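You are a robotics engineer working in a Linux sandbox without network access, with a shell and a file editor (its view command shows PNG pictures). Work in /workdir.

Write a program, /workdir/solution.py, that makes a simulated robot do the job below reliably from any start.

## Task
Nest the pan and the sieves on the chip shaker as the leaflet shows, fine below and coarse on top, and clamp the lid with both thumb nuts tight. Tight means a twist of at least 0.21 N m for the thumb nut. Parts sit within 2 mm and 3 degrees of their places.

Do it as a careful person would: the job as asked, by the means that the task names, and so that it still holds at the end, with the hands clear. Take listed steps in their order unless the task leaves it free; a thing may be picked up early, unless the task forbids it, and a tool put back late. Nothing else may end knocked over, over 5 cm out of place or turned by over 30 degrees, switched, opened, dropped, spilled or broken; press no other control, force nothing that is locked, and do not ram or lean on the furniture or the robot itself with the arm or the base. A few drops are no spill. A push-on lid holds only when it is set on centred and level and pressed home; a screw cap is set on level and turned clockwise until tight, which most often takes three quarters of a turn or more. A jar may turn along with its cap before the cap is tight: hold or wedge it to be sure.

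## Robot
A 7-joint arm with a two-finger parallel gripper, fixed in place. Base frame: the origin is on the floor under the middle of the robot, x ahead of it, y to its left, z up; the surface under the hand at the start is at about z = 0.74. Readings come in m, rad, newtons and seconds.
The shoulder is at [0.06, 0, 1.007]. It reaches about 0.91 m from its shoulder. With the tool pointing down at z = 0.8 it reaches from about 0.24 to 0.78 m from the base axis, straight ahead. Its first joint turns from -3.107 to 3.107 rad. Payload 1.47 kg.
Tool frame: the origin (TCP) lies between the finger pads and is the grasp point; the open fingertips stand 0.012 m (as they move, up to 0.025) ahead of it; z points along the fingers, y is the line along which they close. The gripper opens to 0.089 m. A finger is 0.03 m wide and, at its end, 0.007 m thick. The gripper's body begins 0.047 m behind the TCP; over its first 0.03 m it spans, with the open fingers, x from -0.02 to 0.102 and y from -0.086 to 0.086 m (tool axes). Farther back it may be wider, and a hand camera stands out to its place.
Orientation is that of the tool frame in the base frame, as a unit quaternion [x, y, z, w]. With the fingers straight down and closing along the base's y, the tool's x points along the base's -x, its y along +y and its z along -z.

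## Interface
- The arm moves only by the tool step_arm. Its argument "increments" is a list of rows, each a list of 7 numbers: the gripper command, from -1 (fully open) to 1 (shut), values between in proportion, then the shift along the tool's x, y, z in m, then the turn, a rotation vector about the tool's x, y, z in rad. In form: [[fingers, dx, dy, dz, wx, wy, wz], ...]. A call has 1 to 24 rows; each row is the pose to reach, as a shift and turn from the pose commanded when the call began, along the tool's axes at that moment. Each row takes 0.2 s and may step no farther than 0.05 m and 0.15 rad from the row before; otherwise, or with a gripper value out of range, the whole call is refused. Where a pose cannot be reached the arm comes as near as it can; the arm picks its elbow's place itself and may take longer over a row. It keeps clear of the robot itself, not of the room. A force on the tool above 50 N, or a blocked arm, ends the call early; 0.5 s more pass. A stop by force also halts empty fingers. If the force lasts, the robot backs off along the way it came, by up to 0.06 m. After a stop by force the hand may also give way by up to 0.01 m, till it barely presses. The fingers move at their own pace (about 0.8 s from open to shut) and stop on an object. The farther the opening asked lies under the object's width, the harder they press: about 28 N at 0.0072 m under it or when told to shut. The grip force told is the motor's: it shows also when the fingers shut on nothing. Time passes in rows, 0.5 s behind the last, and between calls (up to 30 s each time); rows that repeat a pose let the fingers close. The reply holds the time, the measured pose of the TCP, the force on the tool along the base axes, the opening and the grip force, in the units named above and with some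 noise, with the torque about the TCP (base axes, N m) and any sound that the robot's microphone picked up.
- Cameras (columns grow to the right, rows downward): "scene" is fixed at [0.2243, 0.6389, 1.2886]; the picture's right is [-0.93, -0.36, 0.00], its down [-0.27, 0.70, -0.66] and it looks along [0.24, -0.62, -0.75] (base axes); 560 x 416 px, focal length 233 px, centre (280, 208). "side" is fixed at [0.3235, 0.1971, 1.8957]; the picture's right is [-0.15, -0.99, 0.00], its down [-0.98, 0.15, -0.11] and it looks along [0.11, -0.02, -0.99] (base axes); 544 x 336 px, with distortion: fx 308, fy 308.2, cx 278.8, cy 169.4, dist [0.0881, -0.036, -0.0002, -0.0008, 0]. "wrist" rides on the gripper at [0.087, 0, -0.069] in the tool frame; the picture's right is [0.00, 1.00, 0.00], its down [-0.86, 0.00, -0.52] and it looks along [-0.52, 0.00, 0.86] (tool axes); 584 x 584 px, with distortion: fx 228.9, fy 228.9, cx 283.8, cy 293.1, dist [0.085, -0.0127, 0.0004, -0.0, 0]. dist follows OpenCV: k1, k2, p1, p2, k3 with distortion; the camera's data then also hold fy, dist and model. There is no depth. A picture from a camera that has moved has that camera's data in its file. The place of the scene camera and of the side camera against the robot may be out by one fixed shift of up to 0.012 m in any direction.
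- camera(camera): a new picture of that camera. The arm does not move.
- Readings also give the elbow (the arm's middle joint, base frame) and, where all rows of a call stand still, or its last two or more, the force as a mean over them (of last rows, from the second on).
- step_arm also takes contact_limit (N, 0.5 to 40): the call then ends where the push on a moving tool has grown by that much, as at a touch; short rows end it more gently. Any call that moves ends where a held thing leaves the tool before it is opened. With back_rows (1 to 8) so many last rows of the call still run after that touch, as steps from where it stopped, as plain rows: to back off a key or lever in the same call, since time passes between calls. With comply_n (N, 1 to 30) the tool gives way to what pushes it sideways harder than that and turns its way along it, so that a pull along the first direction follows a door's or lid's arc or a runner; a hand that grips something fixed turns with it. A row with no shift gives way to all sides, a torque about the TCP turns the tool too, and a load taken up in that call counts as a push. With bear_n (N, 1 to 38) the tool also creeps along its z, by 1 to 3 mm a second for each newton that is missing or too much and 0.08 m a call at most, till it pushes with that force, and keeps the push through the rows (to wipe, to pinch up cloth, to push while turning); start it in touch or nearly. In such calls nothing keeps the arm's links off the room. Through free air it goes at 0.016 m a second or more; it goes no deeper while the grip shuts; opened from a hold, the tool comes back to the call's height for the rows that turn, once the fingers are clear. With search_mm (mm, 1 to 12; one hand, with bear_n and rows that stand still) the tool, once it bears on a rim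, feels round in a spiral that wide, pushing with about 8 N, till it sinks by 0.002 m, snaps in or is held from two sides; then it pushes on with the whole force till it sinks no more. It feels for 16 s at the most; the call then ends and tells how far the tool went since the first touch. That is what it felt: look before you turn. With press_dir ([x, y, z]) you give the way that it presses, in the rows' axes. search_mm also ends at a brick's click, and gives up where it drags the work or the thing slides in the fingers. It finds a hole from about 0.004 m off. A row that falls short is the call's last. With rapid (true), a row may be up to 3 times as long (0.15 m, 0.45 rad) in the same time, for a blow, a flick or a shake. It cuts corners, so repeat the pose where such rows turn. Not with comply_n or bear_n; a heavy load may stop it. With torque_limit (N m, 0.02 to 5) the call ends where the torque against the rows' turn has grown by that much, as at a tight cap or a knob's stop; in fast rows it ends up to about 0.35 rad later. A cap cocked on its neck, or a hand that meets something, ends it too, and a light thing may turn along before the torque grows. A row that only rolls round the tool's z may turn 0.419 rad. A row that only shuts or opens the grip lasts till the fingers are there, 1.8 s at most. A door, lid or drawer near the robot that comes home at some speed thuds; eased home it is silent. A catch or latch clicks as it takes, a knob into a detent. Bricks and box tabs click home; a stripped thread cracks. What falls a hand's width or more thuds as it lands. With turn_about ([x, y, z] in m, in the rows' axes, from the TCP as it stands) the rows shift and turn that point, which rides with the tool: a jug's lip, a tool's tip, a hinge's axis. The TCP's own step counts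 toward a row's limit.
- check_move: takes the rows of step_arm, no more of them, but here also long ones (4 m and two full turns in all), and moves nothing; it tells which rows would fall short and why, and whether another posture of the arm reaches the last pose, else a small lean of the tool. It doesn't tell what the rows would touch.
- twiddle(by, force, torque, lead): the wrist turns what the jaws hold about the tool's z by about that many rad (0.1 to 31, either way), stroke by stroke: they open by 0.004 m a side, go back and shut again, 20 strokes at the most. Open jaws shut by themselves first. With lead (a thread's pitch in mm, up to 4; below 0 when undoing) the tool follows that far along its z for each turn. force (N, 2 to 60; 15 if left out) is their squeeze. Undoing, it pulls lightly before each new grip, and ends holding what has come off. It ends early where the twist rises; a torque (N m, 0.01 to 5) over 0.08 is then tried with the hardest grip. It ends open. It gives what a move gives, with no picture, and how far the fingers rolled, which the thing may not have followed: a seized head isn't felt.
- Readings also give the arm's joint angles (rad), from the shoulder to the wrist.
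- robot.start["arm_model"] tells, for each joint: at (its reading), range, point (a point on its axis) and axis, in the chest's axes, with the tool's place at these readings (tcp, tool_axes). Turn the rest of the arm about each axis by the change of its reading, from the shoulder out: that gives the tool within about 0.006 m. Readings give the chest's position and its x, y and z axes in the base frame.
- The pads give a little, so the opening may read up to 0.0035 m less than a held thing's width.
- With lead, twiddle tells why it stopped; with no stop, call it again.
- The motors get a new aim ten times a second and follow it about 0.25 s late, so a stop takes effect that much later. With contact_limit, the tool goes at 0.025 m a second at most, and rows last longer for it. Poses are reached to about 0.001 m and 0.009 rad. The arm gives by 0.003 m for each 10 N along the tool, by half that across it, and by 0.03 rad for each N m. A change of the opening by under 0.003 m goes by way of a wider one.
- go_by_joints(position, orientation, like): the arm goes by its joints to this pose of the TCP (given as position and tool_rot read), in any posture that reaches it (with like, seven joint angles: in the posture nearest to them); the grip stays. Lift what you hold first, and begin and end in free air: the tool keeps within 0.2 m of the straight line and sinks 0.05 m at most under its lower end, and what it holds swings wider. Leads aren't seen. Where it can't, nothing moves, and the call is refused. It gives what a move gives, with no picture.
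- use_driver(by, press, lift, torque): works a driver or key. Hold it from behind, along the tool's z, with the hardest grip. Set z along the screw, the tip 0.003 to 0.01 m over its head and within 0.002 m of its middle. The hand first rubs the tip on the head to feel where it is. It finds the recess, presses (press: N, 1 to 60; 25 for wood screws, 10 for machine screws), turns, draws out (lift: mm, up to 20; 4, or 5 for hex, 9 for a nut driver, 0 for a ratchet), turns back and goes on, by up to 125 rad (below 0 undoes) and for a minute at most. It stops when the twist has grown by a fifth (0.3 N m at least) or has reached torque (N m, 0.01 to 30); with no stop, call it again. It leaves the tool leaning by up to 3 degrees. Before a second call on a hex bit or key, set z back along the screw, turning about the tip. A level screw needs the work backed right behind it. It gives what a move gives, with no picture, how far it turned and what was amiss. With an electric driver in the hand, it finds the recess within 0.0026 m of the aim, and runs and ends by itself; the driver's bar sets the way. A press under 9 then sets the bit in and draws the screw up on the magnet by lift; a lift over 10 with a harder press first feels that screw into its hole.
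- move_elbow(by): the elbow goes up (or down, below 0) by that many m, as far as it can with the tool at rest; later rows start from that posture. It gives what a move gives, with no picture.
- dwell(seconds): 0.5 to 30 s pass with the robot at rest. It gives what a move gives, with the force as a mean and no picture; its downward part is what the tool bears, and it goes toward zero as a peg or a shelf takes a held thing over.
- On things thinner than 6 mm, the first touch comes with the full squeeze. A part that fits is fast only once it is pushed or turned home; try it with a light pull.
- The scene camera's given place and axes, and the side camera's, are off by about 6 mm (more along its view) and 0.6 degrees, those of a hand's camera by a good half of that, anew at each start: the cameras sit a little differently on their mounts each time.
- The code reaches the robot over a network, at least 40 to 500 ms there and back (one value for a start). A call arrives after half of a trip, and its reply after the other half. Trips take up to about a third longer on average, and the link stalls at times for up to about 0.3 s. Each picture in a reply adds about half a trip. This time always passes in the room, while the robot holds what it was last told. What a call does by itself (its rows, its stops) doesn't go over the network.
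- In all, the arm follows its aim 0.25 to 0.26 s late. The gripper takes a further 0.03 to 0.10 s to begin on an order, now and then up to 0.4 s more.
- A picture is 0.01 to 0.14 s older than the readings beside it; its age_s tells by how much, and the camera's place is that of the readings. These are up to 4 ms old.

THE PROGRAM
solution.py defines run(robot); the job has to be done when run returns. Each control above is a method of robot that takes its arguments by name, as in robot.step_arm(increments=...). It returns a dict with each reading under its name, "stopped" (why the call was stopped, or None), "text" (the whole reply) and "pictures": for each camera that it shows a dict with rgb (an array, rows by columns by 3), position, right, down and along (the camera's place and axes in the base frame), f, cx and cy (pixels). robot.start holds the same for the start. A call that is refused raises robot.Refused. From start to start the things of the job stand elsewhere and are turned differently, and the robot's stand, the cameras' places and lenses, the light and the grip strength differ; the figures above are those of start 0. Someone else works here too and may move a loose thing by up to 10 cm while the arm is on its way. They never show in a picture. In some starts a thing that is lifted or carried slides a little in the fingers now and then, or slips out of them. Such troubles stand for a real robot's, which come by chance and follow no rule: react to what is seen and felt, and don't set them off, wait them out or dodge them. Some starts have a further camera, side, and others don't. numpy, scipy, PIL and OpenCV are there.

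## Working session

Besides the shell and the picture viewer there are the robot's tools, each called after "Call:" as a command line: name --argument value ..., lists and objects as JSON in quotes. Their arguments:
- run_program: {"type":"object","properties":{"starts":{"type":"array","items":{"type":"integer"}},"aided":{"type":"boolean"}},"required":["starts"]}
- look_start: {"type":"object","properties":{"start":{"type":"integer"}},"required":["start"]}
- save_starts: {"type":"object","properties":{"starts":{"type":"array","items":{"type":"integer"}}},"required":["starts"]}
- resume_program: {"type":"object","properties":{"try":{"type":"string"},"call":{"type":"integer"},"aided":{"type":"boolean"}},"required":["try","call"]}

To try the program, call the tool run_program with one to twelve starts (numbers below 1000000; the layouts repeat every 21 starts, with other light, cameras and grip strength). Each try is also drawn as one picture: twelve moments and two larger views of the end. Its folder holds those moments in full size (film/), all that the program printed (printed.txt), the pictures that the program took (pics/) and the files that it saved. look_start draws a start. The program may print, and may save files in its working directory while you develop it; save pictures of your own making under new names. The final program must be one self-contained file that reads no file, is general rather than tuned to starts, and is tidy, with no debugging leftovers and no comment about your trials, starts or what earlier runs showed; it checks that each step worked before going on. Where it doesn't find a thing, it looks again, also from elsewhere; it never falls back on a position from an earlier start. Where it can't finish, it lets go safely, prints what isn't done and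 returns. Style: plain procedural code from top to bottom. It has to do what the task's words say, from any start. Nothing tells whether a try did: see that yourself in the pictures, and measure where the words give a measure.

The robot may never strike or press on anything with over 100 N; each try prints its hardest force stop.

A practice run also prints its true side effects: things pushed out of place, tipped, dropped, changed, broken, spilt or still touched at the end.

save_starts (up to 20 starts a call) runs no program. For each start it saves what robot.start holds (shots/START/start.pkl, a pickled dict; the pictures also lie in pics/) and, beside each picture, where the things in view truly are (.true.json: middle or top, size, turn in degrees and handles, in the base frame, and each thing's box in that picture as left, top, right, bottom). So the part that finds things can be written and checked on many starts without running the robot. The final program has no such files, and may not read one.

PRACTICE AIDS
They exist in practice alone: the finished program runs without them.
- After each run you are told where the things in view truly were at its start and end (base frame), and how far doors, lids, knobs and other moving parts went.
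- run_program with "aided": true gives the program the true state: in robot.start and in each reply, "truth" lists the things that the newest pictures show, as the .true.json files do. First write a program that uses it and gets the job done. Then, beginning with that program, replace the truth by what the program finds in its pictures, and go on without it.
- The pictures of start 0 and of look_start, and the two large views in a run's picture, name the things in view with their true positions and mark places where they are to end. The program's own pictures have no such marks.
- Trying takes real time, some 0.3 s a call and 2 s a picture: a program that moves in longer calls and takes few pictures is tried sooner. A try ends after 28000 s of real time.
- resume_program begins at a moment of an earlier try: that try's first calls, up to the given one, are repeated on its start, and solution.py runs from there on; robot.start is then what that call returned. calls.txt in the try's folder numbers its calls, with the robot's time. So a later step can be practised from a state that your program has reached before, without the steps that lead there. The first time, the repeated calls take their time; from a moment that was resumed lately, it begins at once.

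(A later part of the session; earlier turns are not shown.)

```bash
cd /workdir; cat src/p1_base.py src/p2_vision.py
```

```text
"""Nest the pan and the sieves on the chip shaker, put the lid on and tighten both thumb nuts.

The things are found by fitting their outlines to pictures of the wrist camera. Each part is
looked at again before it is gripped, in the fingers and in its place; one that has been moved or
has slipped is looked for and fetched anew. The job itself is do_job, at the end of the file.

Lengths are in m, angles in rad. A pose is a 4 x 4 matrix in the base frame; the frame of a
thing has its origin in the middle of its underside and z along its axis.
"""
import itertools
from types import SimpleNamespace

import cv2
import numpy as np
from scipy.spatial.transform import Rotation

# The parts, bottom to top, and their dimensions.
BOWLS = ('pan', 'fine sieve', 'medium sieve', 'coarse sieve')
PARTS = (*BOWLS, 'lid', 'nut', 'nut')
LID, FIRST_NUT = PARTS.index('lid'), PARTS.index('nut')
BOWL_R, BOWL_WALL, BOWL_H, SKIRT = 0.051, 0.003, 0.042, 0.008
BASE_L, BASE_W, BASE_H = 0.100, 0.070, 0.046
RING_IN, RING_OUT, RING_H = 0.048, 0.054, 0.054
ROD_X, ROD_R, ROD_H = 0.072, 0.0037, 0.207
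LID_R, LID_H, BAR_L, BAR_W, BAR_H, HOLE_R = 0.053, 0.003, 0.088, 0.014, 0.006, 0.0053
KNOB_R, KNOB_H = 0.012, 0.030
NUT_R, NUT_H, BOSS_R, BOSS_H, NUT_HOLE = 0.015, 0.016, 0.008, 0.006, 0.0044
LEAD_IN, PITCH, FLAT = 0.0035, 0.00125, np.pi / 6
STACK_H = BASE_H + 4 * (BOWL_H - SKIRT) + SKIRT
TABLE_Z = 0.74

FULL_GAP = 0.089
X, Y, Z = np.eye(3)

# What is known about the robot and the job so far; set_up lists the fields.
S = SimpleNamespace()


class Failed(Exception):
    """A step cannot be finished."""


class Lost(Exception):
    """The part is not, or no longer, in the fingers."""


# ---------------------------------------------------------------- geometry

def frame(position=(0, 0, 0), axes=np.eye(3)):
    pose = np.eye(4)
    pose[:3, :3], pose[:3, 3] = axes, position
    return pose


def turn(rotvec):
    return frame(axes=cv2.Rodrigues(np.asarray(rotvec, float))[0])


def upright(position, yaw=0.0):
    return frame(position) @ turn(yaw * Z)


def raised(pose, height):
    return frame(height * Z) @ pose


def inverse(pose):
    return frame(-pose[:3, 3] @ pose[:3, :3], pose[:3, :3].T)


def place(pose, points):
    return points @ np.swapaxes(pose[..., :3, :3], -1, -2) + pose[..., None, :3, 3]


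def rotvec_of(pose):
    return Rotation.from_matrix(pose[..., :3, :3]).as_rotvec()


def yaw_of(pose):
    return np.arctan2(pose[1, 0] - pose[0, 1], pose[0, 0] + pose[1, 1])


def tilt_of(pose):
    return np.arccos(min(abs(pose[2, 2]), 1.0))


def apart(a, b):
    """Horizontal distance between two poses."""
    return np.linalg.norm(a[:2, 3] - b[:2, 3])


def wrap(angle, period=2 * np.pi):
    return (angle + period / 2) % period - period / 2


def nudged(pose, by):
    """The pose shifted by by[:3] and turned by by[3:], both in its own axes."""
    return pose @ frame(by[:3]) @ turn(by[3:])


def lying(spot, quarters):
    """The pose of a nut that is tipped over by so many quarter turns, with its head over the spot."""
    middle = (BOSS_H + NUT_H) / 2
    height = (middle, NUT_R * np.cos(FLAT / 2), NUT_H - middle)[quarters]
    return raised(spot, height) @ turn(quarters * np.pi / 2 * Y) @ frame(-middle * Z)


def tipped(pose):
    """By how many quarter turns a thing is tipped over."""
    return 1 - round(pose[2, 2])


def righted(pose):
    """The pose that a fallen nut would have if it stood upright in its place."""
    return pose @ inverse(lying(np.eye(4), tipped(pose)))


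def tip_reach(gap):
    """How far the fingertips stand ahead of the TCP."""
    return 0.025 - 0.013 * (max(gap, 0) / FULL_GAP) ** 3.5


def hand_boxes(gap):
    """The hand as boxes (low corner, high corner) in the tool frame; fingers come first."""
    half, tip = gap / 2, tip_reach(gap)
    boxes = []
    for width, inner, outer, back, front in ((0.016, half, half + 0.008, 0.024, 0.0),
                                             (0.016, half, half + 0.020, 0.062, 0.018),
                                             (0.020, half / 2, half + 0.044, 0.100, 0.055)):
        boxes.append([(-width, inner, tip - back), (width, outer, tip - front)])
        boxes.append([(-width, -outer, tip - back), (width, -inner, tip - front)])
    boxes += [[(-0.027, -0.055, -0.090), (0.027, 0.055, -0.047)],
              [(-0.058, -0.055, -0.290), (0.040, 0.055, -0.085)],
              [(0.030, -0.008, -0.135), (0.085, 0.008, -0.075)],
              [(0.068, -0.014, -0.095), (0.104, 0.014, -0.055)]]
    return np.array(boxes)


def corners(box):
    return np.array(list(itertools.product(*box.T)))


# ---------------------------------------------------------------- the things' edges

def circle(radius, z, count, x=0.0):
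    """Edges are arrays of rows: a point, then the edge's direction there."""
    angle = (np.arange(count) + 0.5) * 2 * np.pi / count
    cos, sin, zero = np.cos(angle), np.sin(angle), np.zeros(count)
    return np.column_stack([x + radius * cos, radius * sin, zero + z, -sin, cos, zero])


def line(start, end, count):
    start, span = np.asarray(start, float), np.subtract(end, start)
    points = start + span * ((np.arange(count) + 0.5) / count)[:, None]
    return np.hstack([points, np.tile(span / np.linalg.norm(span), (count, 1))])


def polygon(vertices, spacing):
    ends = zip(vertices, np.roll(vertices, -1, axis=0))
    return np.vstack([line(a, b, max(2, int(np.linalg.norm(b - a) / spacing))) for a, b in ends])


def rectangle(x, y, z, spacing):
    return polygon(np.array([(x, -y, z), (x, y, z), (-x, y, z), (-x, -y, z)]), spacing)


def facing(edges, eye):
    """The part of an anticlockwise level outline whose wall is seen from the eye."""
    sight = eye - edges[:, :3]
    outward = np.cross(edges[:, 3:], Z)
    return edges[(sight * outward).sum(1) > 0.1 * np.linalg.norm(sight, axis=1)]


def flanks(radius, low, high, count, eye, x=0.0):
    """The two outline edges of an upright cylinder."""
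    across = np.cross(eye - x * X, Z)
    across *= radius / (np.linalg.norm(across) + 1e-9)
    feet = (x * X + across, x * X - across)
    return np.vstack([line(foot + low * Z, foot + high * Z, count) for foot in feet])


def unhidden(edges, eye, radius, low, high):
    """The edges that are not behind an upright cylinder on the axis."""
    points = edges[:, :3]
    seen = np.ones(len(points), bool)
    for z in np.linspace(low, high, 12):
        share = (z - points[:, 2]) / (eye[2] - points[:, 2])
        crossing = points[:, :2] + share[:, None] * (eye[:2] - points[:, :2])
        seen &= (share < 0) | (np.linalg.norm(crossing, axis=1) > radius)
    return edges[seen]


def nut_outline(eye):
    """The edges of a nut that show from above, from the side or from below."""
    top, bottom = (polygon(circle(NUT_R, z, 12)[:, :3], 0.002) for z in (NUT_H, BOSS_H))
    slope = eye[2] / (np.linalg.norm(eye[:2]) + 1e-9)
    if slope > 0.5:
        return np.vstack([top, facing(bottom, eye), circle(NUT_HOLE, NUT_H, 16)])
    edges = [facing(top, eye), flanks(NUT_R, BOSS_H, NUT_H, 5, eye), flanks(BOSS_R, 0, BOSS_H / 2, 2, eye)]
    if slope < -0.25:
        edges += [unhidden(bottom, eye, BOSS_R, 0, BOSS_H), circle(BOSS_R, 0, 32), circle(NUT_HOLE, 0, 16)]
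    else:
        edges += [facing(bottom, eye), facing(circle(BOSS_R, 0, 24), eye)]
    return np.vstack(edges)


def outline(kind, eye):
    """The edges of a thing that show from the eye, all in its own frame; a closed shaker shows its lid."""
    if kind in BOWLS:
        return np.vstack([circle(BOWL_R, BOWL_H, 72), circle(BOWL_R - BOWL_WALL, BOWL_H, 72),
                          facing(circle(BOWL_R, SKIRT, 48), eye)])
    if kind == 'nut':
        return nut_outline(eye)
    if kind == 'boss':
        edges = np.vstack([circle(BOSS_R, z, 32) for z in (0, BOSS_H)])
        return edges[edges[:, :2] @ eye[:2] > 0]
    if kind == 'lid':
        disc = circle(LID_R, LID_H, 60)
        flat = np.vstack([disc[np.abs(disc[:, 1]) > BAR_W + 0.003], rectangle(BAR_L, BAR_W, BAR_H, 0.006),
                          circle(HOLE_R, BAR_H, 16, ROD_X), circle(HOLE_R, BAR_H, 16, -ROD_X)])
        return np.vstack([unhidden(flat, eye, KNOB_R + 0.001, BAR_H, KNOB_H), circle(KNOB_R, KNOB_H - 0.001, 16),
                          flanks(KNOB_R, BAR_H, KNOB_H - 0.002, 4, eye)])
    if S.lid is not None:
        edges = outline('lid', place(inverse(S.lid), eye[None])[0])
        return np.hstack([place(S.lid, edges[:, :3]), edges[:, 3:] @ S.lid[:3, :3].T])
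    edges = [rectangle(BASE_L, BASE_W, BASE_H, 0.012), circle(RING_IN, RING_H, 60), circle(RING_OUT, RING_H, 60)]
    for x in (ROD_X, -ROD_X):
        edges += [flanks(ROD_R, RING_H, ROD_H - 0.003, 20, eye, x), circle(ROD_R, ROD_H, 8, x)]
    return unhidden(np.vstack(edges), eye, BOWL_R + 0.001, RING_H + 0.001, S.stack) if S.stack else np.vstack(edges)


def hull_points(kind):
    """Points that span a part, in its own frame."""
    points = outline(kind, Z)[:, :3]
    return np.vstack([points, points * (1, 1, 0)])


# ---------------------------------------------------------------- pictures

def camera_axes(picture):
    return Rotation.from_matrix(np.column_stack([picture['right'], picture['down'], picture['along']])).as_matrix()


def slopes_of(image):
    """Squared colour gradients as two channels, with the doubled angle, so that an edge's sign does not count."""
    dx, dy = (cv2.Sobel(image, -1, *order) / 8 for order in ((1, 0), (0, 1)))
    return np.dstack([(dx * dx - dy * dy).sum(2), (2 * dx * dy).sum(2)])


def make_view(picture, reading):
    """A wrist picture with the hand's pose, its edge strengths and where the hand hides the room."""
    rgb = picture['rgb'].astype(np.float32)
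    view = SimpleNamespace(
        hand=frame(reading['position'], camera_axes(picture) @ S.told_axes.T),
        focal=np.array([picture['f'], picture.get('fy', picture['f'])]),
        centre=np.array([picture['cx'], picture['cy']]) - 0.5,
        dist=np.array(picture.get('dist', np.zeros(5))),
        colour=cv2.GaussianBlur(rgb, (0, 0), 0.6) + 4,
        image=cv2.GaussianBlur(16 * np.sqrt(rgb + 4), (0, 0), 0.6),
        gap=reading['finger_gap'], rings={})
    view.slopes = slopes_of(view.image)
    view.open = np.zeros(rgb.shape[:2], np.uint8)
    view.open[4:-4, 4:-4] = 1
    for box in hand_boxes(reading['finger_gap'])[:7]:
        pixels = project(view, place(view.hand, corners(box)))
        cv2.fillConvexPoly(view.open, cv2.convexHull(pixels.round().astype(np.int32)), 0)
    view.open[int(project(view, place(view.hand, np.array([[0.027, 0, -0.047]])))[0, 1]):] = 0
    return view


def hide_load(view):
    """Mark where the held part hides the room."""
    points = 1.04 * hull_points(S.held)
    for piece in (points[np.linalg.norm(points[:, :2], axis=1) < 0.056], points[np.abs(points[:, 1]) < 0.016]):
        pixels = project(view, place(view.hand @ S.load, piece))
        cv2.fillConvexPoly(view.open, cv2.convexHull(pixels.round().astype(np.int32)), 0)


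def project(view, points):
    """The pixels at which points of the room show."""
    camera = view.hand @ S.mount
    local = (points - camera[:3, 3]) @ camera[:3, :3]
    x, y = (np.clip(local[..., i] / np.maximum(local[..., 2], 1e-3), -2, 2) for i in (0, 1))
    k1, k2, p1, p2, k3 = view.dist
    r2 = x * x + y * y
    scale = 1 + r2 * (k1 + r2 * (k2 + r2 * k3))
    return view.centre + view.focal * np.stack([x * scale + 2 * p1 * x * y + p2 * (r2 + 2 * x * x),
                                                y * scale + 2 * p2 * x * y + p1 * (r2 + 2 * y * y)], -1)


def sample(image, pixels, method=cv2.INTER_LINEAR):
    pixels = np.atleast_3d(pixels if pixels.ndim > 2 else pixels[None]).astype(np.float32)
    return cv2.remap(image, pixels[..., 0], pixels[..., 1], method)


def behind_rods(view, points):
    """For points of the room: whether a rod of the shaker stands between them and the camera."""
    sight = (view.hand @ S.mount)[:3, 3] - points
    offset = points - place(S.shaker, np.array([(ROD_X, 0, ROD_H), (-ROD_X, 0, ROD_H)]))[:, None]
    share = np.clip(-(offset * sight)[..., :2].sum(2) / ((sight[:, :2] ** 2).sum(1) + 1e-12), 0, 1)
    passing = offset + share[..., None] * sight
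    return ((np.linalg.norm(passing[..., :2], axis=2) < ROD_R + 0.001) & (passing[..., 2] < 0.004)).any(0)


def edges_in(view, kind, pose):
    edges = outline(kind, (inverse(pose) @ view.hand @ S.mount)[:3, 3])
    return edges[~behind_rods(view, place(pose, edges[:, :3]))] if kind in BOWLS and S.shaker is not None else edges


def trace(view, edges, poses):
    """Pixels, normals in the picture and visibility of a thing's edges at one or many poses."""
    points = place(poses, edges[:, :3])
    pixels = project(view, points)
    along = project(view, place(poses, edges[:, :3] + 1e-4 * edges[:, 3:])) - pixels
    normals = along[..., ::-1] * (1, -1) / (np.linalg.norm(along, axis=-1, keepdims=True) + 1e-12)
    seen = sample(view.open, pixels, cv2.INTER_NEAREST).reshape(pixels.shape[:-1]) > 0
    if view.gap > 0.02:
        seen |= (np.abs(place(inverse(view.hand), points) - 0.015 * Z) < (0.025, view.gap / 2 + 0.001, 0.025)).all(-1)
    return pixels, normals, seen


def evidence(views, kind, poses, blur=0.0):
    """For each pose, from 0 to 1: how much of the thing's outline the pictures show there."""
    total, count = 0, 0
    for view in views:
        edges = edges_in(view, kind, poses[len(poses) // 2])
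        slopes = cv2.GaussianBlur(view.slopes, (0, 0), blur) if blur else view.slopes
        pixels, normals, seen = trace(view, edges[::2] if blur else edges, poses)
        slope, (nx, ny) = sample(slopes, pixels), np.moveaxis(normals, -1, 0)
        strength = np.sqrt(np.maximum(slope[..., 0] * (nx * nx - ny * ny) + slope[..., 1] * 2 * nx * ny, 0))
        total = total + (seen * strength / (strength + 6)).sum(1)
        count = count + seen.sum(1)
    return total / np.maximum(count, 0.4 * seen.shape[1])


def match_edges(view, kind, pose, reach):
    """The picture's edges within reach pixels of the outline: model points, pixels, normals."""
    edges = edges_in(view, kind, pose)
    pixels, normals, seen = trace(view, edges, pose)
    steps = np.arange(-reach - 1, reach + 1.01, 0.25)
    across = pixels[:, None] + steps[:, None] * normals[:, None]
    sideways = normals[:, None, ::-1] * (1, -1)
    profile = sum(sample(view.image, across + k * sideways, cv2.INTER_CUBIC) for k in (-1, 0, 1)) / 3
    slope = np.linalg.norm(profile[:, 4:] - profile[:, :-4], axis=2)
    before, middle, after, steps = slope[:, :-2], slope[:, 1:-1], slope[:, 2:], steps[3:-3]
    merit = (middle > before) * (middle >= after) * np.sqrt(middle) * np.exp(-0.5 * (steps / (0.6 * reach)) ** 2)
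    best = np.arange(len(edges)), merit.argmax(1)
    bend = np.minimum(before[best] - 2 * middle[best] + after[best], -1e-6)
    offset = steps[best[1]] + 0.125 * (before[best] - after[best]) / bend
    good = seen & (merit[best] > 0) & (middle[best] > 3)
    return edges[good, :3], (pixels + offset[:, None] * normals)[good], normals[good]


def linearise(view, pose, matches):
    """Misfit of the matches in pixels, and its rates for a nudge of the thing and of the camera."""
    points, pixels, normals = matches
    world, camera = place(pose, points), view.hand @ S.mount
    here = project(view, world)
    shifts = np.array([project(view, world + 1e-5 * axis) - here for axis in (X, Y, Z)]) / 1e-5
    pull = (shifts * normals).sum(2).T
    on_thing, on_camera = pull @ pose[:3, :3], -pull @ camera[:3, :3]
    return (((here - pixels) * normals).sum(1), np.hstack([on_thing, np.cross(points, on_thing)]),
            np.hstack([on_camera, np.cross(place(inverse(camera), world), on_camera)]))


def solve(misfit, rates, slack, scale):
    """The change that best removes the misfit, with little heed to outliers; slack is its likely size."""
    rates, change = rates * slack, np.zeros(len(slack))
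    for width in scale * np.geomspace(6, 1, 10):
        weighted = rates.T / (1 + ((misfit + rates @ change) / width) ** 2)
        change = -np.linalg.solve(weighted @ rates + 0.1 * np.eye(len(slack)), weighted @ misfit)
    return change * slack


# How freely a fit may shift and turn a thing along its own axes.
FREE = np.array([0.005, 0.005, 0.005, 0.1, 0.1, 0.1])


def refine(views, kind, pose, slack):
    """Fit the pose to the edges, to a fraction of a pixel."""
    for reach in (3, 2, 1.5, 1.5):
        misfits, rates, _ = zip(*(linearise(view, pose, match_edges(view, kind, pose, reach)) for view in views))
        pose = nudged(pose, solve(np.concatenate(misfits), np.vstack(rates), slack, reach / 5))
    return pose


def best_fit(views, kind, guesses, slack, tries=5):
    """Refine the most likely of the guessed poses; gives the best pose and its evidence."""
    rough = np.concatenate([evidence(views, kind, guesses[i:i + 2000], 1.2) for i in range(0, len(guesses), 2000)])
    fits = np.array([refine(views, kind, guesses[i], slack) for i in np.argsort(-rough)[:tries]])
    scores = [evidence(views, kind, fit[None])[0] for fit in fits]
    return fits[np.argmax(scores)], max(scores)


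def check_fit(view, kind, expected, guesses, slack):
    """The fit from the expected pose, unless one from the guesses is clearly better; gives it and its evidence."""
    near, far = (best_fit([view], kind, poses, slack, tries=12) for poses in (expected[None], guesses))
    return far if far[1] > near[1] + 0.04 else near


def spread(pose, *ranges):
    """The pose nudged by all combinations of the values given for x, y, z and the three turns."""
    changes = np.array(list(itertools.product(*ranges)), float)
    poses = np.tile(np.eye(4), (len(changes), 1, 1))
    poses[:, :3, :3], poses[:, :3, 3] = Rotation.from_rotvec(changes[:, 3:]).as_matrix(), changes[:, :3]
    return pose @ poses


def span(reach, step):
    return np.arange(-round(reach / step), round(reach / step) + 1) * step


# ---------------------------------------------------------------- finding things

# The evidence that counts as seen, and the less that will do for a thing right where it is expected.
SEEN, THERE = 0.48, 0.37

# Red and blue, each over green, of the bowls' walls.
HUES = ((1.06, 0.95), (0.80, 0.77), (0.85, 1.33), (1.9, 0.89))


def rings(view, radius, height, count):
    """Places on the table over which the picture shows a level ring of this radius at this height."""
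    cell = 0.002 if radius < 0.02 else 0.003
    camera = (view.hand @ S.mount)[:3, 3]
    offsets = span(min(0.7, 2.0 * (camera[2] - S.table)), cell)
    level = np.full((len(offsets), len(offsets)), S.table + height)
    grid = np.dstack([*np.meshgrid(camera[0] + offsets, camera[1] + offsets), level])
    pixels = project(view, grid)
    slopes = slopes_of(sample(view.image, pixels))
    slopes *= (sample(view.open, pixels, cv2.INTER_NEAREST) / (np.linalg.norm(slopes, axis=2) + 40))[..., None]
    xs, ys = np.meshgrid(*[span(radius + 4 * cell, cell)] * 2)
    ring = np.exp(-0.5 * ((np.hypot(xs, ys) - radius) / cell) ** 2)
    response = sum(cv2.filter2D(slopes[..., i], -1, ring * wave(2 * np.arctan2(ys, xs)) / ring.sum())
                   for i, wave in enumerate((np.cos, np.sin)))
    peaks = (response == cv2.dilate(response, np.ones((9, 9)))) & (response > 0.17)
    peaks &= np.linalg.norm(grid[..., :2] - S.shoulder[:2], axis=2) > 0.15
    return [upright(spot - height * Z) for spot in grid[peaks][np.argsort(-response[peaks])[:count]]]


def showing(views, kind, pose):
    """The views that have most of the thing in them, nearest first."""
    views = [v for v in views if trace(v, edges_in(v, kind, pose), pose)[2].mean() > 0.55]
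    return sorted(views, key=lambda v: np.linalg.norm((v.hand @ S.mount - pose)[:3, 3]))


def fit_near(views, kind, pose, reach, yaws=(0,)):
    """The best pose at the same height within reach of this one, and its evidence."""
    offsets, up = span(reach, 0.002 if kind == 'nut' else 0.003), np.abs(np.round(Z @ pose[:3, :3]))
    guesses = spread(frame(pose[:3, 3]), offsets, offsets, [0], [0], [0], yaws) @ frame(axes=pose[:3, :3])
    return best_fit(views, kind, guesses, FREE * np.concatenate([1 - up, up]), tries=3)


def colours_on(view, pose, radius, height):
    """The colours along a level circle on the thing's axis, where it is not hidden by the hand."""
    pixels = project(view, place(pose, circle(radius, height, 36)[:, :3]))
    colours = sample(view.colour, pixels)[sample(view.open, pixels, cv2.INTER_NEAREST) > 0]
    return colours if len(colours) else np.ones((1, 3))


def colour_share(view, kind, pose):
    """How much of the thing, if it is at this pose, has the right colour in the picture."""
    if kind == 'nut':
        red, green, blue = np.vstack([colours_on(view, pose, 0.0095, NUT_H), colours_on(view, pose, 0.012, 0.011)]).T
        return np.mean((blue < 0.8 * green) & (red > 0.95 * green))
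    if kind == 'lid':
        knob, plate = np.median(colours_on(view, pose, 0.006, KNOB_H), axis=0), colours_on(view, pose, 0.04, LID_H)
        return np.mean((knob.sum() < 0.85 * plate.sum(1)) & (np.ptp(np.log(plate), axis=1) < 0.25))
    if kind == 'shaker' and S.lid is not None:
        return colour_share(view, 'lid', pose @ S.lid)
    if kind == 'shaker':
        red, green, blue = colours_on(view, pose, 0.064, BASE_H).T
        return np.mean((np.abs(red / green - 0.94) < 0.14) & (np.abs(blue / green - 1) < 0.17))
    wall = colours_on(view, pose, BOWL_R - BOWL_WALL / 2, BOWL_H - 0.007)
    hues = np.linalg.norm(np.log(wall[:, None, ::2] / wall[:, None, 1:2] / np.array(HUES)), axis=2).argmin(1)
    dark = wall.sum(1) < 0.8 * np.median(view.colour[::8, ::8].sum(2))
    return np.mean((hues == BOWLS.index(kind)) & (dark | (kind != 'pan')))


def sighting(view, kind, spot):
    """The pose of a thing of this kind at about this spot and its evidence, if the picture shows one."""
    yaws = {'nut': span(0.17, 0.17), 'lid': span(np.pi / 2, 0.05), 'shaker': span(np.pi / 2, 0.05)}.get(kind, [0])
    if colour_share(view, kind, spot) > 0.4 and showing([view], kind, spot):
        pose, score = fit_near([view], kind, spot, 0.003, yaws)
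        if score > {'nut': 0.68, 'shaker': 0.52}.get(kind, 0.61) and colour_share(view, kind, pose) > 0.6:
            return score, pose
    return None


def ledges(point):
    """The heights over the table at which a nut can come to rest at this place."""
    x, y, _ = place(inverse(S.shaker), point[None])[0]
    return [height for height, there in (
        (0, abs(x) > BASE_L or abs(y) > BASE_W),
        (BASE_H, abs(x) < BASE_L and abs(y) < BASE_W and np.hypot(x, y) > RING_OUT),
        (STACK_H + LID_H, S.lid is not None and np.hypot(x, y) < LID_R),
        (ROD_H - LEAD_IN, np.hypot(x + (ROD_X if S.nuts else -ROD_X), y) < 0.008)) if there]


def overlap(view, pose, blob):
    """From 0 to 1: how well a nut at this pose covers the blob of pixels."""
    shape = np.zeros(blob.shape, np.uint8)
    for radius, low, high in ((NUT_R, BOSS_H, NUT_H), (BOSS_R, 0, BOSS_H)):
        pixels = project(view, place(pose, np.vstack([circle(radius, z, 12)[:, :3] for z in (low, high)])))
        cv2.fillConvexPoly(shape, cv2.convexHull((16 * pixels).astype(np.int32)), 1, shift=4)
    return (shape & blob).sum() / (shape | blob).sum()


def brass_blobs(view):
    """The patches of brass colour in the picture: for each its filled shape and the ray through its middle."""
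    yellow = np.clip(100 * np.log(view.colour[..., 1] / view.colour[..., 2]) + 100, 0, 255).astype(np.uint8)
    brass = (cv2.subtract(yellow, cv2.medianBlur(yellow, 151)) > 35) * view.open
    for contour in cv2.findContours(brass, cv2.RETR_EXTERNAL, cv2.CHAIN_APPROX_NONE)[0]:
        if cv2.contourArea(contour) > 25:
            blob = cv2.drawContours(np.zeros_like(brass), [contour], -1, 1, -1)
            middle = (np.argwhere(blob).mean(0)[::-1] - view.centre) / view.focal
            ray = cv2.undistortPoints(middle[None, None], np.eye(3), view.dist)[0, 0]
            yield blob, (view.hand @ S.mount)[:3, :3] @ (*ray, 1)


def fallen_nuts(view):
    """Sightings of nuts that may lie any way up, on the table or on the shaker."""
    camera, found = (view.hand @ S.mount)[:3, 3], []
    for blob, ray in brass_blobs(view):
        guesses = []
        for height in (0, BASE_H, STACK_H + LID_H, ROD_H - LEAD_IN):
            spot = camera + ray * (S.table + height + 0.012 - camera[2]) / ray[2] - 0.012 * Z
            if ray[2] < -0.4 and height in ledges(spot):
                guesses += [upright(spot), lying(upright(spot), 2)]
                guesses += [lying(upright(spot, FLAT * k), 1) for k in range(12)]
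        fits = [fit_near([view], 'nut', guess, 0.003, span(0.17, 0.17))
                for guess in guesses if overlap(view, guess, blob) > 0.45]
        flipped = any(tipped(pose) == 2 and evidence([view], 'boss', pose[None])[0] > 0.5 for pose, _ in fits)
        fits = [((score + overlap(view, pose, blob)) / 2, pose)
                for pose, score in fits if tipped(pose) != (0 if flipped else 2)]
        found += sorted(fits, key=lambda fit: fit[0])[-1:]
    return [fit for fit in found if fit[0] > 0.56]


def find(views, kind):
    """The poses of the things of a kind that stand on the table in these views, surest first."""
    ring = {'nut': (NUT_R, NUT_H), 'lid': (LID_R, LID_H),
            'shaker': (BOWL_R, max(S.stack, RING_H))}.get(kind, (BOWL_R - BOWL_WALL / 2, BOWL_H))
    found = []
    for view in views:
        if kind == 'nut' and S.fallen:
            found += fallen_nuts(view)
            continue
        if ring not in view.rings:
            view.rings[ring] = rings(view, *ring, 12)
        found += filter(None, (sighting(view, kind, spot) for spot in view.rings[ring]
                               if kind == 'shaker' or S.shaker is None or apart(spot, S.shaker) > 0.075))
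    votes = [sum(more - SEEN for more, other in found if apart(pose, other) < 0.02) + score / 100
             for score, pose in found]
    poses = []
    for index in np.argsort(votes)[::-1]:
        if all(apart(found[index][1], other) > (0.025 if kind == 'nut' else 0.09) for other in poses):
            poses.append(found[index][1])
    return poses


def calibrate(views, things):
    """Fit the camera's mount, the table's height and the things' poses to all views together."""
    poses = [pose for _, pose in things]
    slack = np.concatenate([[0.005] * 6, [0.005], np.tile([0.005, 0.005, 0.1], len(poses))])
    for first in (True, False, False, False):
        misfits, rates = [], []
        for index, ((kind, _), pose) in enumerate(zip(things, poses)):
            for view in showing(views, kind, pose):
                local, score = fit_near([view], kind, pose, 0.012) if first else (pose, 1)
                if score > SEEN:
                    misfit, by_thing, by_camera = linearise(view, pose, match_edges(view, kind, local, 1.5))
                    rows = np.zeros((len(misfit), len(slack)))
                    rows[:, :6], rows[:, 6] = by_camera, by_thing[:, 2]
                    rows[:, 7 + 3 * index:10 + 3 * index] = by_thing[:, [0, 1, 5]]
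                    misfits.append(misfit)
                    rates.append(rows)
        change = solve(np.concatenate(misfits), np.vstack(rates), slack, 1.0 if first else 0.3)
        S.mount, S.table = nudged(S.mount, change[:6]), S.table + change[6]
        poses = [nudged(pose, (x, y, change[6], 0, 0, yaw))
                 for pose, (x, y, yaw) in zip(poses, change[7:].reshape(-1, 3))]
    return poses
```

```bash
cd /workdir; cat src/p3_plan.py src/p5_setup.py
```

```text
# ---------------------------------------------------------------- the arm's reach and room

DOWN = frame(axes=np.diag([1.0, -1.0, -1.0]))
# The height over the table at which parts are carried, and the distance at which the hand has to lean to reach one.
CARRY, FAR = 0.29, 0.77
# A way that passes closer than this to anything is a last resort.
ROOMY = 0.008
# A bowl settles this much farther from the robot than it is aimed.
CREEP = 0.0004
HOVER_LEANS = (0, 0.08, 0.16, 0.24, 0.32, 0.4)
NUT_LEANS = (0, 0.1, 0.2, 0.3, 0.4, 0.5, 0.6)


def arm(joints):
    """For rows of joint angles: the tool's poses, the joints' centres and their axes."""
    moved = np.tile(np.eye(4), (len(joints), 1, 1))
    centres, axes = [], []
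    for point, axis, angle in zip(S.points, S.axes, (joints - S.at).T):
        centres.append(place(moved, point[None])[:, 0])
        axes.append(moved[:, :3, :3] @ axis)
        step = np.tile(np.eye(4), (len(joints), 1, 1))
        step[:, :3, :3] = Rotation.from_rotvec(angle[:, None] * axis).as_matrix()
        step[:, :3, 3] = point - step[:, :3, :3] @ point
        moved = moved @ step
    return moved @ S.tool_at, np.stack(centres, 1), np.stack(axes, 1)


def bearing(pose):
    return np.arctan2(pose[..., 1, 3] - S.shoulder[1], pose[..., 0, 3] - S.shoulder[0])


def how_far(pose):
    """Horizontal distance from the shoulder."""
    return np.linalg.norm(pose[:2, 3] - S.shoulder[:2])


def postures(poses):
    """Joint angles with the elbow straight up for each pose, and the reach to spare (below 0: out of reach)."""
    joints = np.tile([0, 0.4, 0, 1.5, 0, 1.2, 0], (len(poses), 1))
    joints[:, 0] = bearing(poses)
    joints[:, 6] = wrap(joints[:, 0] - np.arctan2(poses[:, 1, 0] + poses[:, 0, 1], poses[:, 0, 0] - poses[:, 1, 1]))
    used = [0, 1, 3, 4, 5, 6]
    for _ in range(25):
        tools, centres, axes = arm(joints)
        twist = Rotation.from_matrix(poses[:, :3, :3] @ tools[:, :3, :3].swapaxes(1, 2)).as_rotvec()
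        error = np.hstack([poses[:, :3, 3] - tools[:, :3, 3], 0.3 * twist])
        rates = np.concatenate([np.cross(axes, tools[:, None, :3, 3] - centres), 0.3 * axes], 2)[:, used]
        step = np.linalg.solve(rates @ rates.swapaxes(1, 2) + 2e-4 * np.eye(6), rates @ error[..., None])[..., 0]
        joints[:, used] += np.clip(step, -0.25, 0.25)
        joints[:, 3] = np.maximum(joints[:, 3], 0.1)
    inside = ((joints > S.limits[:, 0] + 0.1) & (joints < S.limits[:, 1] - 0.1)).all(1) & (np.abs(joints[:, 6]) < 2.6)
    spare = S.arm_length - 0.010 - np.linalg.norm(centres[:, 5] - S.shoulder, axis=1)
    return joints, np.where(inside & (np.linalg.norm(error, axis=1) < 0.001), spare, -1)


def obstacles(without=None, stack=True):
    """Points on the shaker and on the loose parts; the part at the pose 'without' is left out."""
    fixed = [rectangle(BASE_L, BASE_W, BASE_H, 0.008)]
    fixed += [circle(ROD_R, z, 4, x) for x in (ROD_X, -ROD_X) for z in np.linspace(BASE_H, ROD_H, 20)]
    if stack:
        fixed += [circle(RING_OUT, z, 36) for z in np.arange(max(S.stack, RING_H), BASE_H, -0.015)]
    if S.lid is not None:
        fixed.append(circle(KNOB_R, STACK_H + KNOB_H, 12))
        fixed += [circle(NUT_R, STACK_H + KNOB_H, 12, x) for x in (ROD_X, -ROD_X) if stack]
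    cloud = [place(S.shaker, np.vstack(fixed)[:, :3])]
    for kind, pose in S.loose:
        if without is None or apart(pose, without) > 0.012:
            cloud.append(place(pose, outline(kind, Z)[::2, :3]))
    return np.vstack(cloud)


def room(joints, gap, cloud, loaded=False):
    """The least distance from the hand, its load and the arm to the cloud and the table, over rows of joints."""
    tools, centres, axes = arm(joints)
    boxes = hand_boxes(gap)
    least = place(tools, np.vstack([corners(box) for box in boxes[2:]]))[..., 2].min() - S.table
    if loaded:
        points = place(S.load, hull_points(S.held))
        boxes = np.concatenate([boxes, [[points.min(0), points.max(0)]]])
    local = ((cloud - tools[:, None, :3, 3]) @ tools[:, :3, :3])[:, :, None]
    outside = np.maximum(np.maximum(boxes[:, 0] - local, local - boxes[:, 1]), 0)
    least = min(least, np.linalg.norm(outside, axis=3).min())
    shoulder, elbow, wrist = centres[:, 1], centres[:, 3], centres[:, 5]
    fork = wrist - 0.055 * axes[:, 5]
    for start, end, radius in ((shoulder, elbow, 0.06), (elbow, wrist, 0.048), (fork, fork - 0.12 * axes[:, 4], 0.045)):
        offset, link = cloud - start[:, None], (end - start)[:, None]
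        share = np.clip((offset * link).sum(2) / (link * link).sum(2), 0, 1)
        least = min(least, np.linalg.norm(offset - share[..., None] * link, axis=2).min() - radius)
    return least


def leaned(pose, height, lean):
    """The pose at this height over the table, with the fingers swung away from the robot by lean."""
    angle = bearing(pose)
    axes = turn(lean * np.array([np.sin(angle), -np.cos(angle), 0]))[:3, :3] @ pose[:3, :3]
    return frame((pose[0, 3], pose[1, 3], S.table + height), axes)


def approach(finals, costs, gaps, rise, cloud):
    """The best way down to one of the final tool poses: from carrying height by way of a pose just above it."""
    poses = np.array([[final, raised(final, rise)] + [leaned(final, CARRY, lean) for lean in HOVER_LEANS]
                      for final in finals])
    joints, spare = postures(poses.reshape(-1, 4, 4))
    joints, spare = joints.reshape(len(finals), -1, 7), spare.reshape(len(finals), -1)
    least = spare[:, :2].min(1)
    costs = costs + 0.05 * joints[:, 0, 6] ** 2 + 60 * np.maximum(0.015 - least, 0)
    best = None
    for i in np.argsort(costs):
        if best and costs[i] > best.cost:
            break
        if least[i] < 0 or spare[i, 2:].max() < 0:
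            continue
        top = 2 + np.argmax(spare[i, 2:] >= 0)
        path = np.vstack([np.linspace(joints[i, 0], joints[i, 1], 3), np.linspace(joints[i, 1], joints[i, top], 8)[1:]])
        clear = room(path, gaps[i], cloud)
        cost = costs[i] + 100 * max(0.015 - clear, 0) + 1000 * max(ROOMY - clear, 0)
        if clear > 0.003 and (not best or cost < best.cost):
            best = SimpleNamespace(final=poses[i, 0], hover=poses[i, top], gap=gaps[i], cost=cost,
                                   clear=clear, cloud=cloud)
    return best


# ---------------------------------------------------------------- grips

def rim_grip(side):
    """The tool's pose in a bowl's frame, pinching its wall."""
    return frame((0, side * (BOWL_R - BOWL_WALL / 2), BOWL_H + 0.002)) @ DOWN


def knob_grip(floor, lean):
    """The tool's pose around an upright knob or nut, the pads' lower corner just above floor."""
    tip = (0.02 * lean + 0.015 * np.sign(lean) * (np.cos(lean) - 1), 0, floor + 0.015 * abs(np.sin(lean)))
    return frame(tip) @ DOWN @ turn(lean * Y) @ frame(-tip_reach(0.028) * Z)


def nut_grip(lean):
    return knob_grip(0.004, lean)


def corner_grip(lean):
    """The tool's pose over a spot, the pads' lower corner just above it."""
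    return frame(0.0025 * Z) @ DOWN @ turn(lean * Y) @ frame((0.015 * np.sign(lean), 0, -tip_reach(0.028)))


def righting_grip(pose):
    """A grip on a fallen nut that leans so far over that the hand can give it a quarter turn towards upright."""
    return inverse(pose) @ righted(pose) @ turn(np.pi * Z) @ corner_grip(1.05)


def grips(kind, pose, goal):
    """The ways to hold a part: cost and the tool's pose in its frame. Steep ones only serve to bring it nearer."""
    steep = () if on_shaker(goal) else (0.75, 0.9)
    if kind in BOWLS:
        return [(0, rim_grip(side)) for side in (1, -1)]
    if tipped(pose):
        return [(abs(lean), inverse(pose) @ righted(pose) @ turn(yaw * Z) @ corner_grip(lean))
                for lean in (0, 0.15, 0.3, -0.3, 0.6) for yaw in (0, np.pi)]
    if kind == 'nut':
        return [(4 * lean if lean >= 0 else 3, nut_grip(lean)) for lean in NUT_LEANS + steep + (-0.15, -0.3)]
    return [(4 * lean + np.cos(yaw) ** 2, turn(yaw * Z) @ knob_grip(0.011, lean))
            for lean in (0, 0.1, 0.2, 0.3, 0.4) + steep for yaw in np.arange(12) * np.pi / 12]


def alike(kind, pose):
    """The part's pose turned about its upright axis, by the steps that leave a standing part about the same."""
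    count = {'lid': 2, 'nut': 36}.get(kind, 24)
    return [pose @ turn(2 * np.pi * k / count * np.round(Z @ pose[:3, :3])) for k in range(count)]


def grip_width(kind):
    return {'nut': 0.029, 'lid': 0.025}.get(kind, 0.004)


def open_gap(kind):
    return 0.03 if kind in BOWLS else 0.048


def way_to_take(kind, pose, grip):
    """The way down to the part, or None. A nut is best taken on its flats.

    A far bowl is pinched with the hand leaning in over it; it then swings into line with the pads.
    """
    pads, options = frame(0.016 * Z), []
    for lean in np.arange(10 if kind in BOWLS else 1) * 0.1:
        leaning = grip @ pads @ turn(-np.sign(grip[1, 3]) * lean * X) @ inverse(pads)
        options += [(same @ leaning, 3 * lean + 0.3 * (kind == 'nut' and k % 3 > 0), open_gap(kind) + 0.01 * lean)
                    for k, same in enumerate([pose] if tipped(pose) == 1 else alike(kind, pose))]
    finals, costs, gaps = map(np.array, zip(*options))
    return approach(finals, costs, gaps, 0.055, obstacles(pose, stack=kind == 'nut' or not on_shaker(pose)))


def corrected(way, kind, pose, seen):
    """The way's final pose for the part as it is seen; the hand turns with the part only if it has room to."""
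    if kind not in BOWLS:
        turned = approach((seen @ inverse(pose) @ way.final)[None], np.zeros(1), [way.gap], 0.055, way.cloud)
        if turned and turned.clear > min(way.clear - 0.001, ROOMY):
            return turned.final
    return frame((seen - pose)[:3, 3]) @ way.final


def way_inward(way):
    """The way up with a part held at the edge of the reach, once it is brought nearer just above the table."""
    cloud, ways = obstacles(), [way]
    for heading in bearing(way.final) + span(0.8, 0.4):
        for length in np.arange(1, 6) * 0.03:
            final = frame((-length * np.cos(heading), -length * np.sin(heading), 0.006)) @ way.final
            if room(postures(final[None])[0], grip_width(S.held), cloud, loaded=True) < ROOMY:
                break
            ways.append(approach(final[None], np.zeros(1), [way.gap], 0.055, cloud))
    return min(filter(None, ways), key=lambda way: how_far(way.final) + 0.02 * way.cost)


def on_shaker(pose):
    return apart(pose, S.shaker) < 0.08


def way_to_put(kind, goal, grip):
    """The way to the goal, with the part turned so that it is ready for what comes next; or None.

    On its rod a nut is to be screwed, and on its side it is to be taken again and righted.
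    """
    goals = alike(kind, goal)
    costs = np.zeros(len(goals))
    if tipped(goal) == 1:
        takes = [way_to_take(kind, same, righting_grip(same)) for same in goals]
        costs = np.array([take.cost if take else 100 for take in takes])
    if kind == 'nut' and on_shaker(goal):
        high, low = turning_range(goal, grip)
        if high - low < 0.8:
            return None
        shares = np.linspace(0, 0.6, 6)
        goals = [upright(goal[:3, 3], high - share * (high - low)) for share in shares]
        costs = shares + max(1.7 - (high - low), 0)
    gaps = np.full(len(goals), open_gap(kind))
    return approach(np.array(goals) @ grip, costs, gaps, 0.03, obstacles(stack=not on_shaker(goal)))


def choose_grip(kind, pose, goal):
    """The way to take the part, with a grip that also lets it be put at its goal; None if there is none."""
    best, options = None, grips(kind, pose, goal) if tipped(goal) == tipped(pose) else [(0, righting_grip(pose))]
    for cost, grip in sorted(options, key=lambda option: option[0]):
        if best and cost > best.cost - 0.2:
            break
        put = way_to_put(kind, goal, grip)
        take = put and way_to_take(kind, pose, grip)
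        if take and (not best or cost + put.cost + take.cost < best.cost):
            best = take
            best.cost, best.grip, best.goal = cost + put.cost + take.cost, grip, goal
    return best


def plan(kind, pose, goal):
    """The way to take the part to its goal or, if no grip serves for both ends, to a free spot; or None.

    A nut that has fallen over is put down a quarter turn nearer to upright.
    """
    ends = [lying(free_spot(), tipped(pose) - k) for k in (1, 0)] if tipped(pose) else [goal, free_spot()]
    return next(filter(None, (choose_grip(kind, pose, end) for end in ends)), None)


def turning_range(nut, grip):
    """The widest range of yaws, highest first, in which the hand can turn the nut with this grip."""
    yaws = bearing(nut) + span(1.9, 0.1) - yaw_of(grip @ DOWN)
    cloud = obstacles(stack=False)
    joints, spare = postures(np.array([upright(nut[:3, 3], yaw) @ grip for yaw in yaws]))
    good = [more > 0.004 and room(row[None], open_gap('nut'), cloud) > 0.004 for row, more in zip(joints, spare)]
    runs = [list(run) for ok, run in itertools.groupby(range(len(yaws)), key=good.__getitem__) if ok]
    run = max(runs, key=len, default=[0])
    return yaws[run[-1]], yaws[run[0]]


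def turning_grip(nut):
    """The most upright grip that leaves room for good strokes, and its range of yaws."""
    for lean in NUT_LEANS:
        high, low = turning_range(nut, nut_grip(lean))
        if high - low > 1.65:
            return nut_grip(lean), high, low
    raise Failed('the hand cannot turn the nut where it is')


def goal_of(index):
    """Where the part with this index in PARTS is to be put; a nut's goal is where it starts on its rod."""
    if index < LID:
        inward = (S.shoulder - S.shaker[:3, 3]) * (1, 1, 0) / how_far(S.shaker)
        return frame(CREEP * inward) @ raised(S.shaker, BASE_H + index * (BOWL_H - SKIRT))
    if index == LID:
        return raised(S.shaker, STACK_H)
    return S.shaker @ frame((ROD_X if index == FIRST_NUT else -ROD_X, 0, ROD_H - LEAD_IN))


def free_spot():
    """A clear place within easy reach, among the places where the parts stood and so on the table."""
    cloud = obstacles()[:, :2]
    spots = np.array([a + share * (b - a) for a, b in itertools.combinations(S.on_table, 2)
                      for share in np.linspace(0, 1, 13)])
    clear = np.linalg.norm(spots[:, None] - cloud, axis=2).min(1)
    out = np.linalg.norm(spots - S.shoulder[:2], axis=1)
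    from_shaker = np.linalg.norm(spots - S.shaker[:2, 3], axis=1)
    merit = np.minimum(clear, 0.12) - np.maximum(np.abs(out - 0.57) - 0.04, 0) - np.maximum(0.22 - from_shaker, 0)
    return upright((*spots[np.argmax(merit)], S.table))


# ---------------------------------------------------------------- the job

def set_up(robot):
    """Take the arm's and the wrist camera's data from the start."""
    start = robot.start
    model, picture = start['arm_model'], start['pictures']['wrist']
    # The last reading, and the opening and the pose last commanded.
    S.robot, S.reading, S.gap = robot, start, start['finger_gap']
    S.aim = hand()
    # The arm's joints.
    chest = frame(start['chest position'])
    S.at, S.limits, S.axes = (np.array(model[key], float) for key in ('at', 'range', 'axis'))
    S.axes /= np.linalg.norm(S.axes, axis=1, keepdims=True)
    S.points = place(chest, np.array(model['point']))
    S.tool_at = chest @ frame(model['tcp'], Rotation.from_matrix(np.transpose(model['tool_axes'])).as_matrix())
    S.shoulder = S.points[1]
    S.arm_length = np.linalg.norm(np.diff(S.points[[1, 3, 5]], axis=0), axis=1).sum()
    # The wrist camera's pose on the hand.
    S.mount = inverse(hand()) @ frame(picture['position'], camera_axes(picture))
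    S.told_axes = S.mount[:3, :3].copy()
    # The table's height, the shaker's pose, the height of the stack, the lid's pose on the shaker, the nuts on it.
    S.table, S.shaker, S.stack, S.lid, S.nuts = TABLE_Z, None, 0, None, []
    # The parts still to be fitted, where they are, where they first stood, and whether a nut may have fallen over.
    S.left, S.loose, S.on_table, S.fallen = list(PARTS), [], [], False
    # The part in the fingers and its pose in the tool frame.
    S.held, S.load = None, None


def persist(kind, action, argument):
    """Do the action, again if the part is missed or slips; gives its result."""
    for _ in range(12):
        try:
            return action(argument)
        except Lost:
            S.fallen |= kind == 'nut'
            get_clear(kind)
    raise Failed(f'the {kind} could not be brought to its place')


def barred_nuts():
    """The poses of the nuts that the finished stack would leave no roomy way to."""
    S.stack, S.lid = STACK_H, frame(STACK_H * Z)
    ways = [(pose, plan(kind, pose, goal_of(FIRST_NUT))) for kind, pose in S.loose if kind == 'nut']
    S.stack, S.lid = 0, None
    return [pose for pose, way in ways if not way or way.clear < ROOMY]


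def bring_closer(nut):
    fetch('nut', free_spot(), nut)
    set_aside(free_spot())


def fit_part(index):
    fetch(PARTS[index], goal_of(index), goal_of(index))
    return start_nut(index) if PARTS[index] == 'nut' else stack(index)


def check_work():
    """With the hand clear, see that the lid lies level on the stack and that both nuts are down on it."""
    views = shaker_views()
    lid, score = best_fit(views, 'lid', (S.shaker @ S.lid)[None], FREE)
    if score < THERE or not close_to(lid, goal_of(LID), 0.003, np.pi) or tilt_of(lid) > 0.05:
        raise Failed('the lid does not sit right')
    for nut in S.nuts:
        if abs((see_nut(views, nut) - nut)[2, 3]) > 0.003:
            raise Failed('a nut is not down on the lid')


def give_up():
    """Put down what the hand holds: on a free spot or, if that cannot be, on whatever is below."""
    for put_down in (lambda: set_aside(free_spot()), lambda: lift(-CARRY - 0.1, 0.005, contact_limit=3)):
        try:
            if S.held:
                put_down()
        except (Failed, Lost, S.robot.Refused):
            continue
    S.held = None
    set_gap(max(S.gap, 0.048))


def do_job():
    lift(max(0, S.table + 0.36 - hand()[2, 3]), 0.03)
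    take_stock()
    for nut in barred_nuts():
        persist('nut', bring_closer, nut)
    for index, kind in enumerate(PARTS):
        pose = persist(kind, fit_part, index)
        S.left.remove(kind)
        if kind in BOWLS:
            S.stack = goal_of(index)[2, 3] - S.table + BOWL_H
        elif kind == 'lid':
            S.lid = inverse(S.shaker) @ upright((*pose[:2, 3], S.table + STACK_H), yaw_of(pose))
        else:
            S.nuts.append(run_down(pose))
    clamp()
    check_work()


def run(robot):
    set_up(robot)
    try:
        do_job()
        print('Done: the stack is nested and both nuts are tight.')
    except (Failed, robot.Refused) as reason:
        undone = [f'fitting the {kind}' for kind in S.left] + ['clamping the lid']
        print(f"Stopped: {reason}. Not done: {', '.join(undone)}.")
        give_up()
        rise()
```

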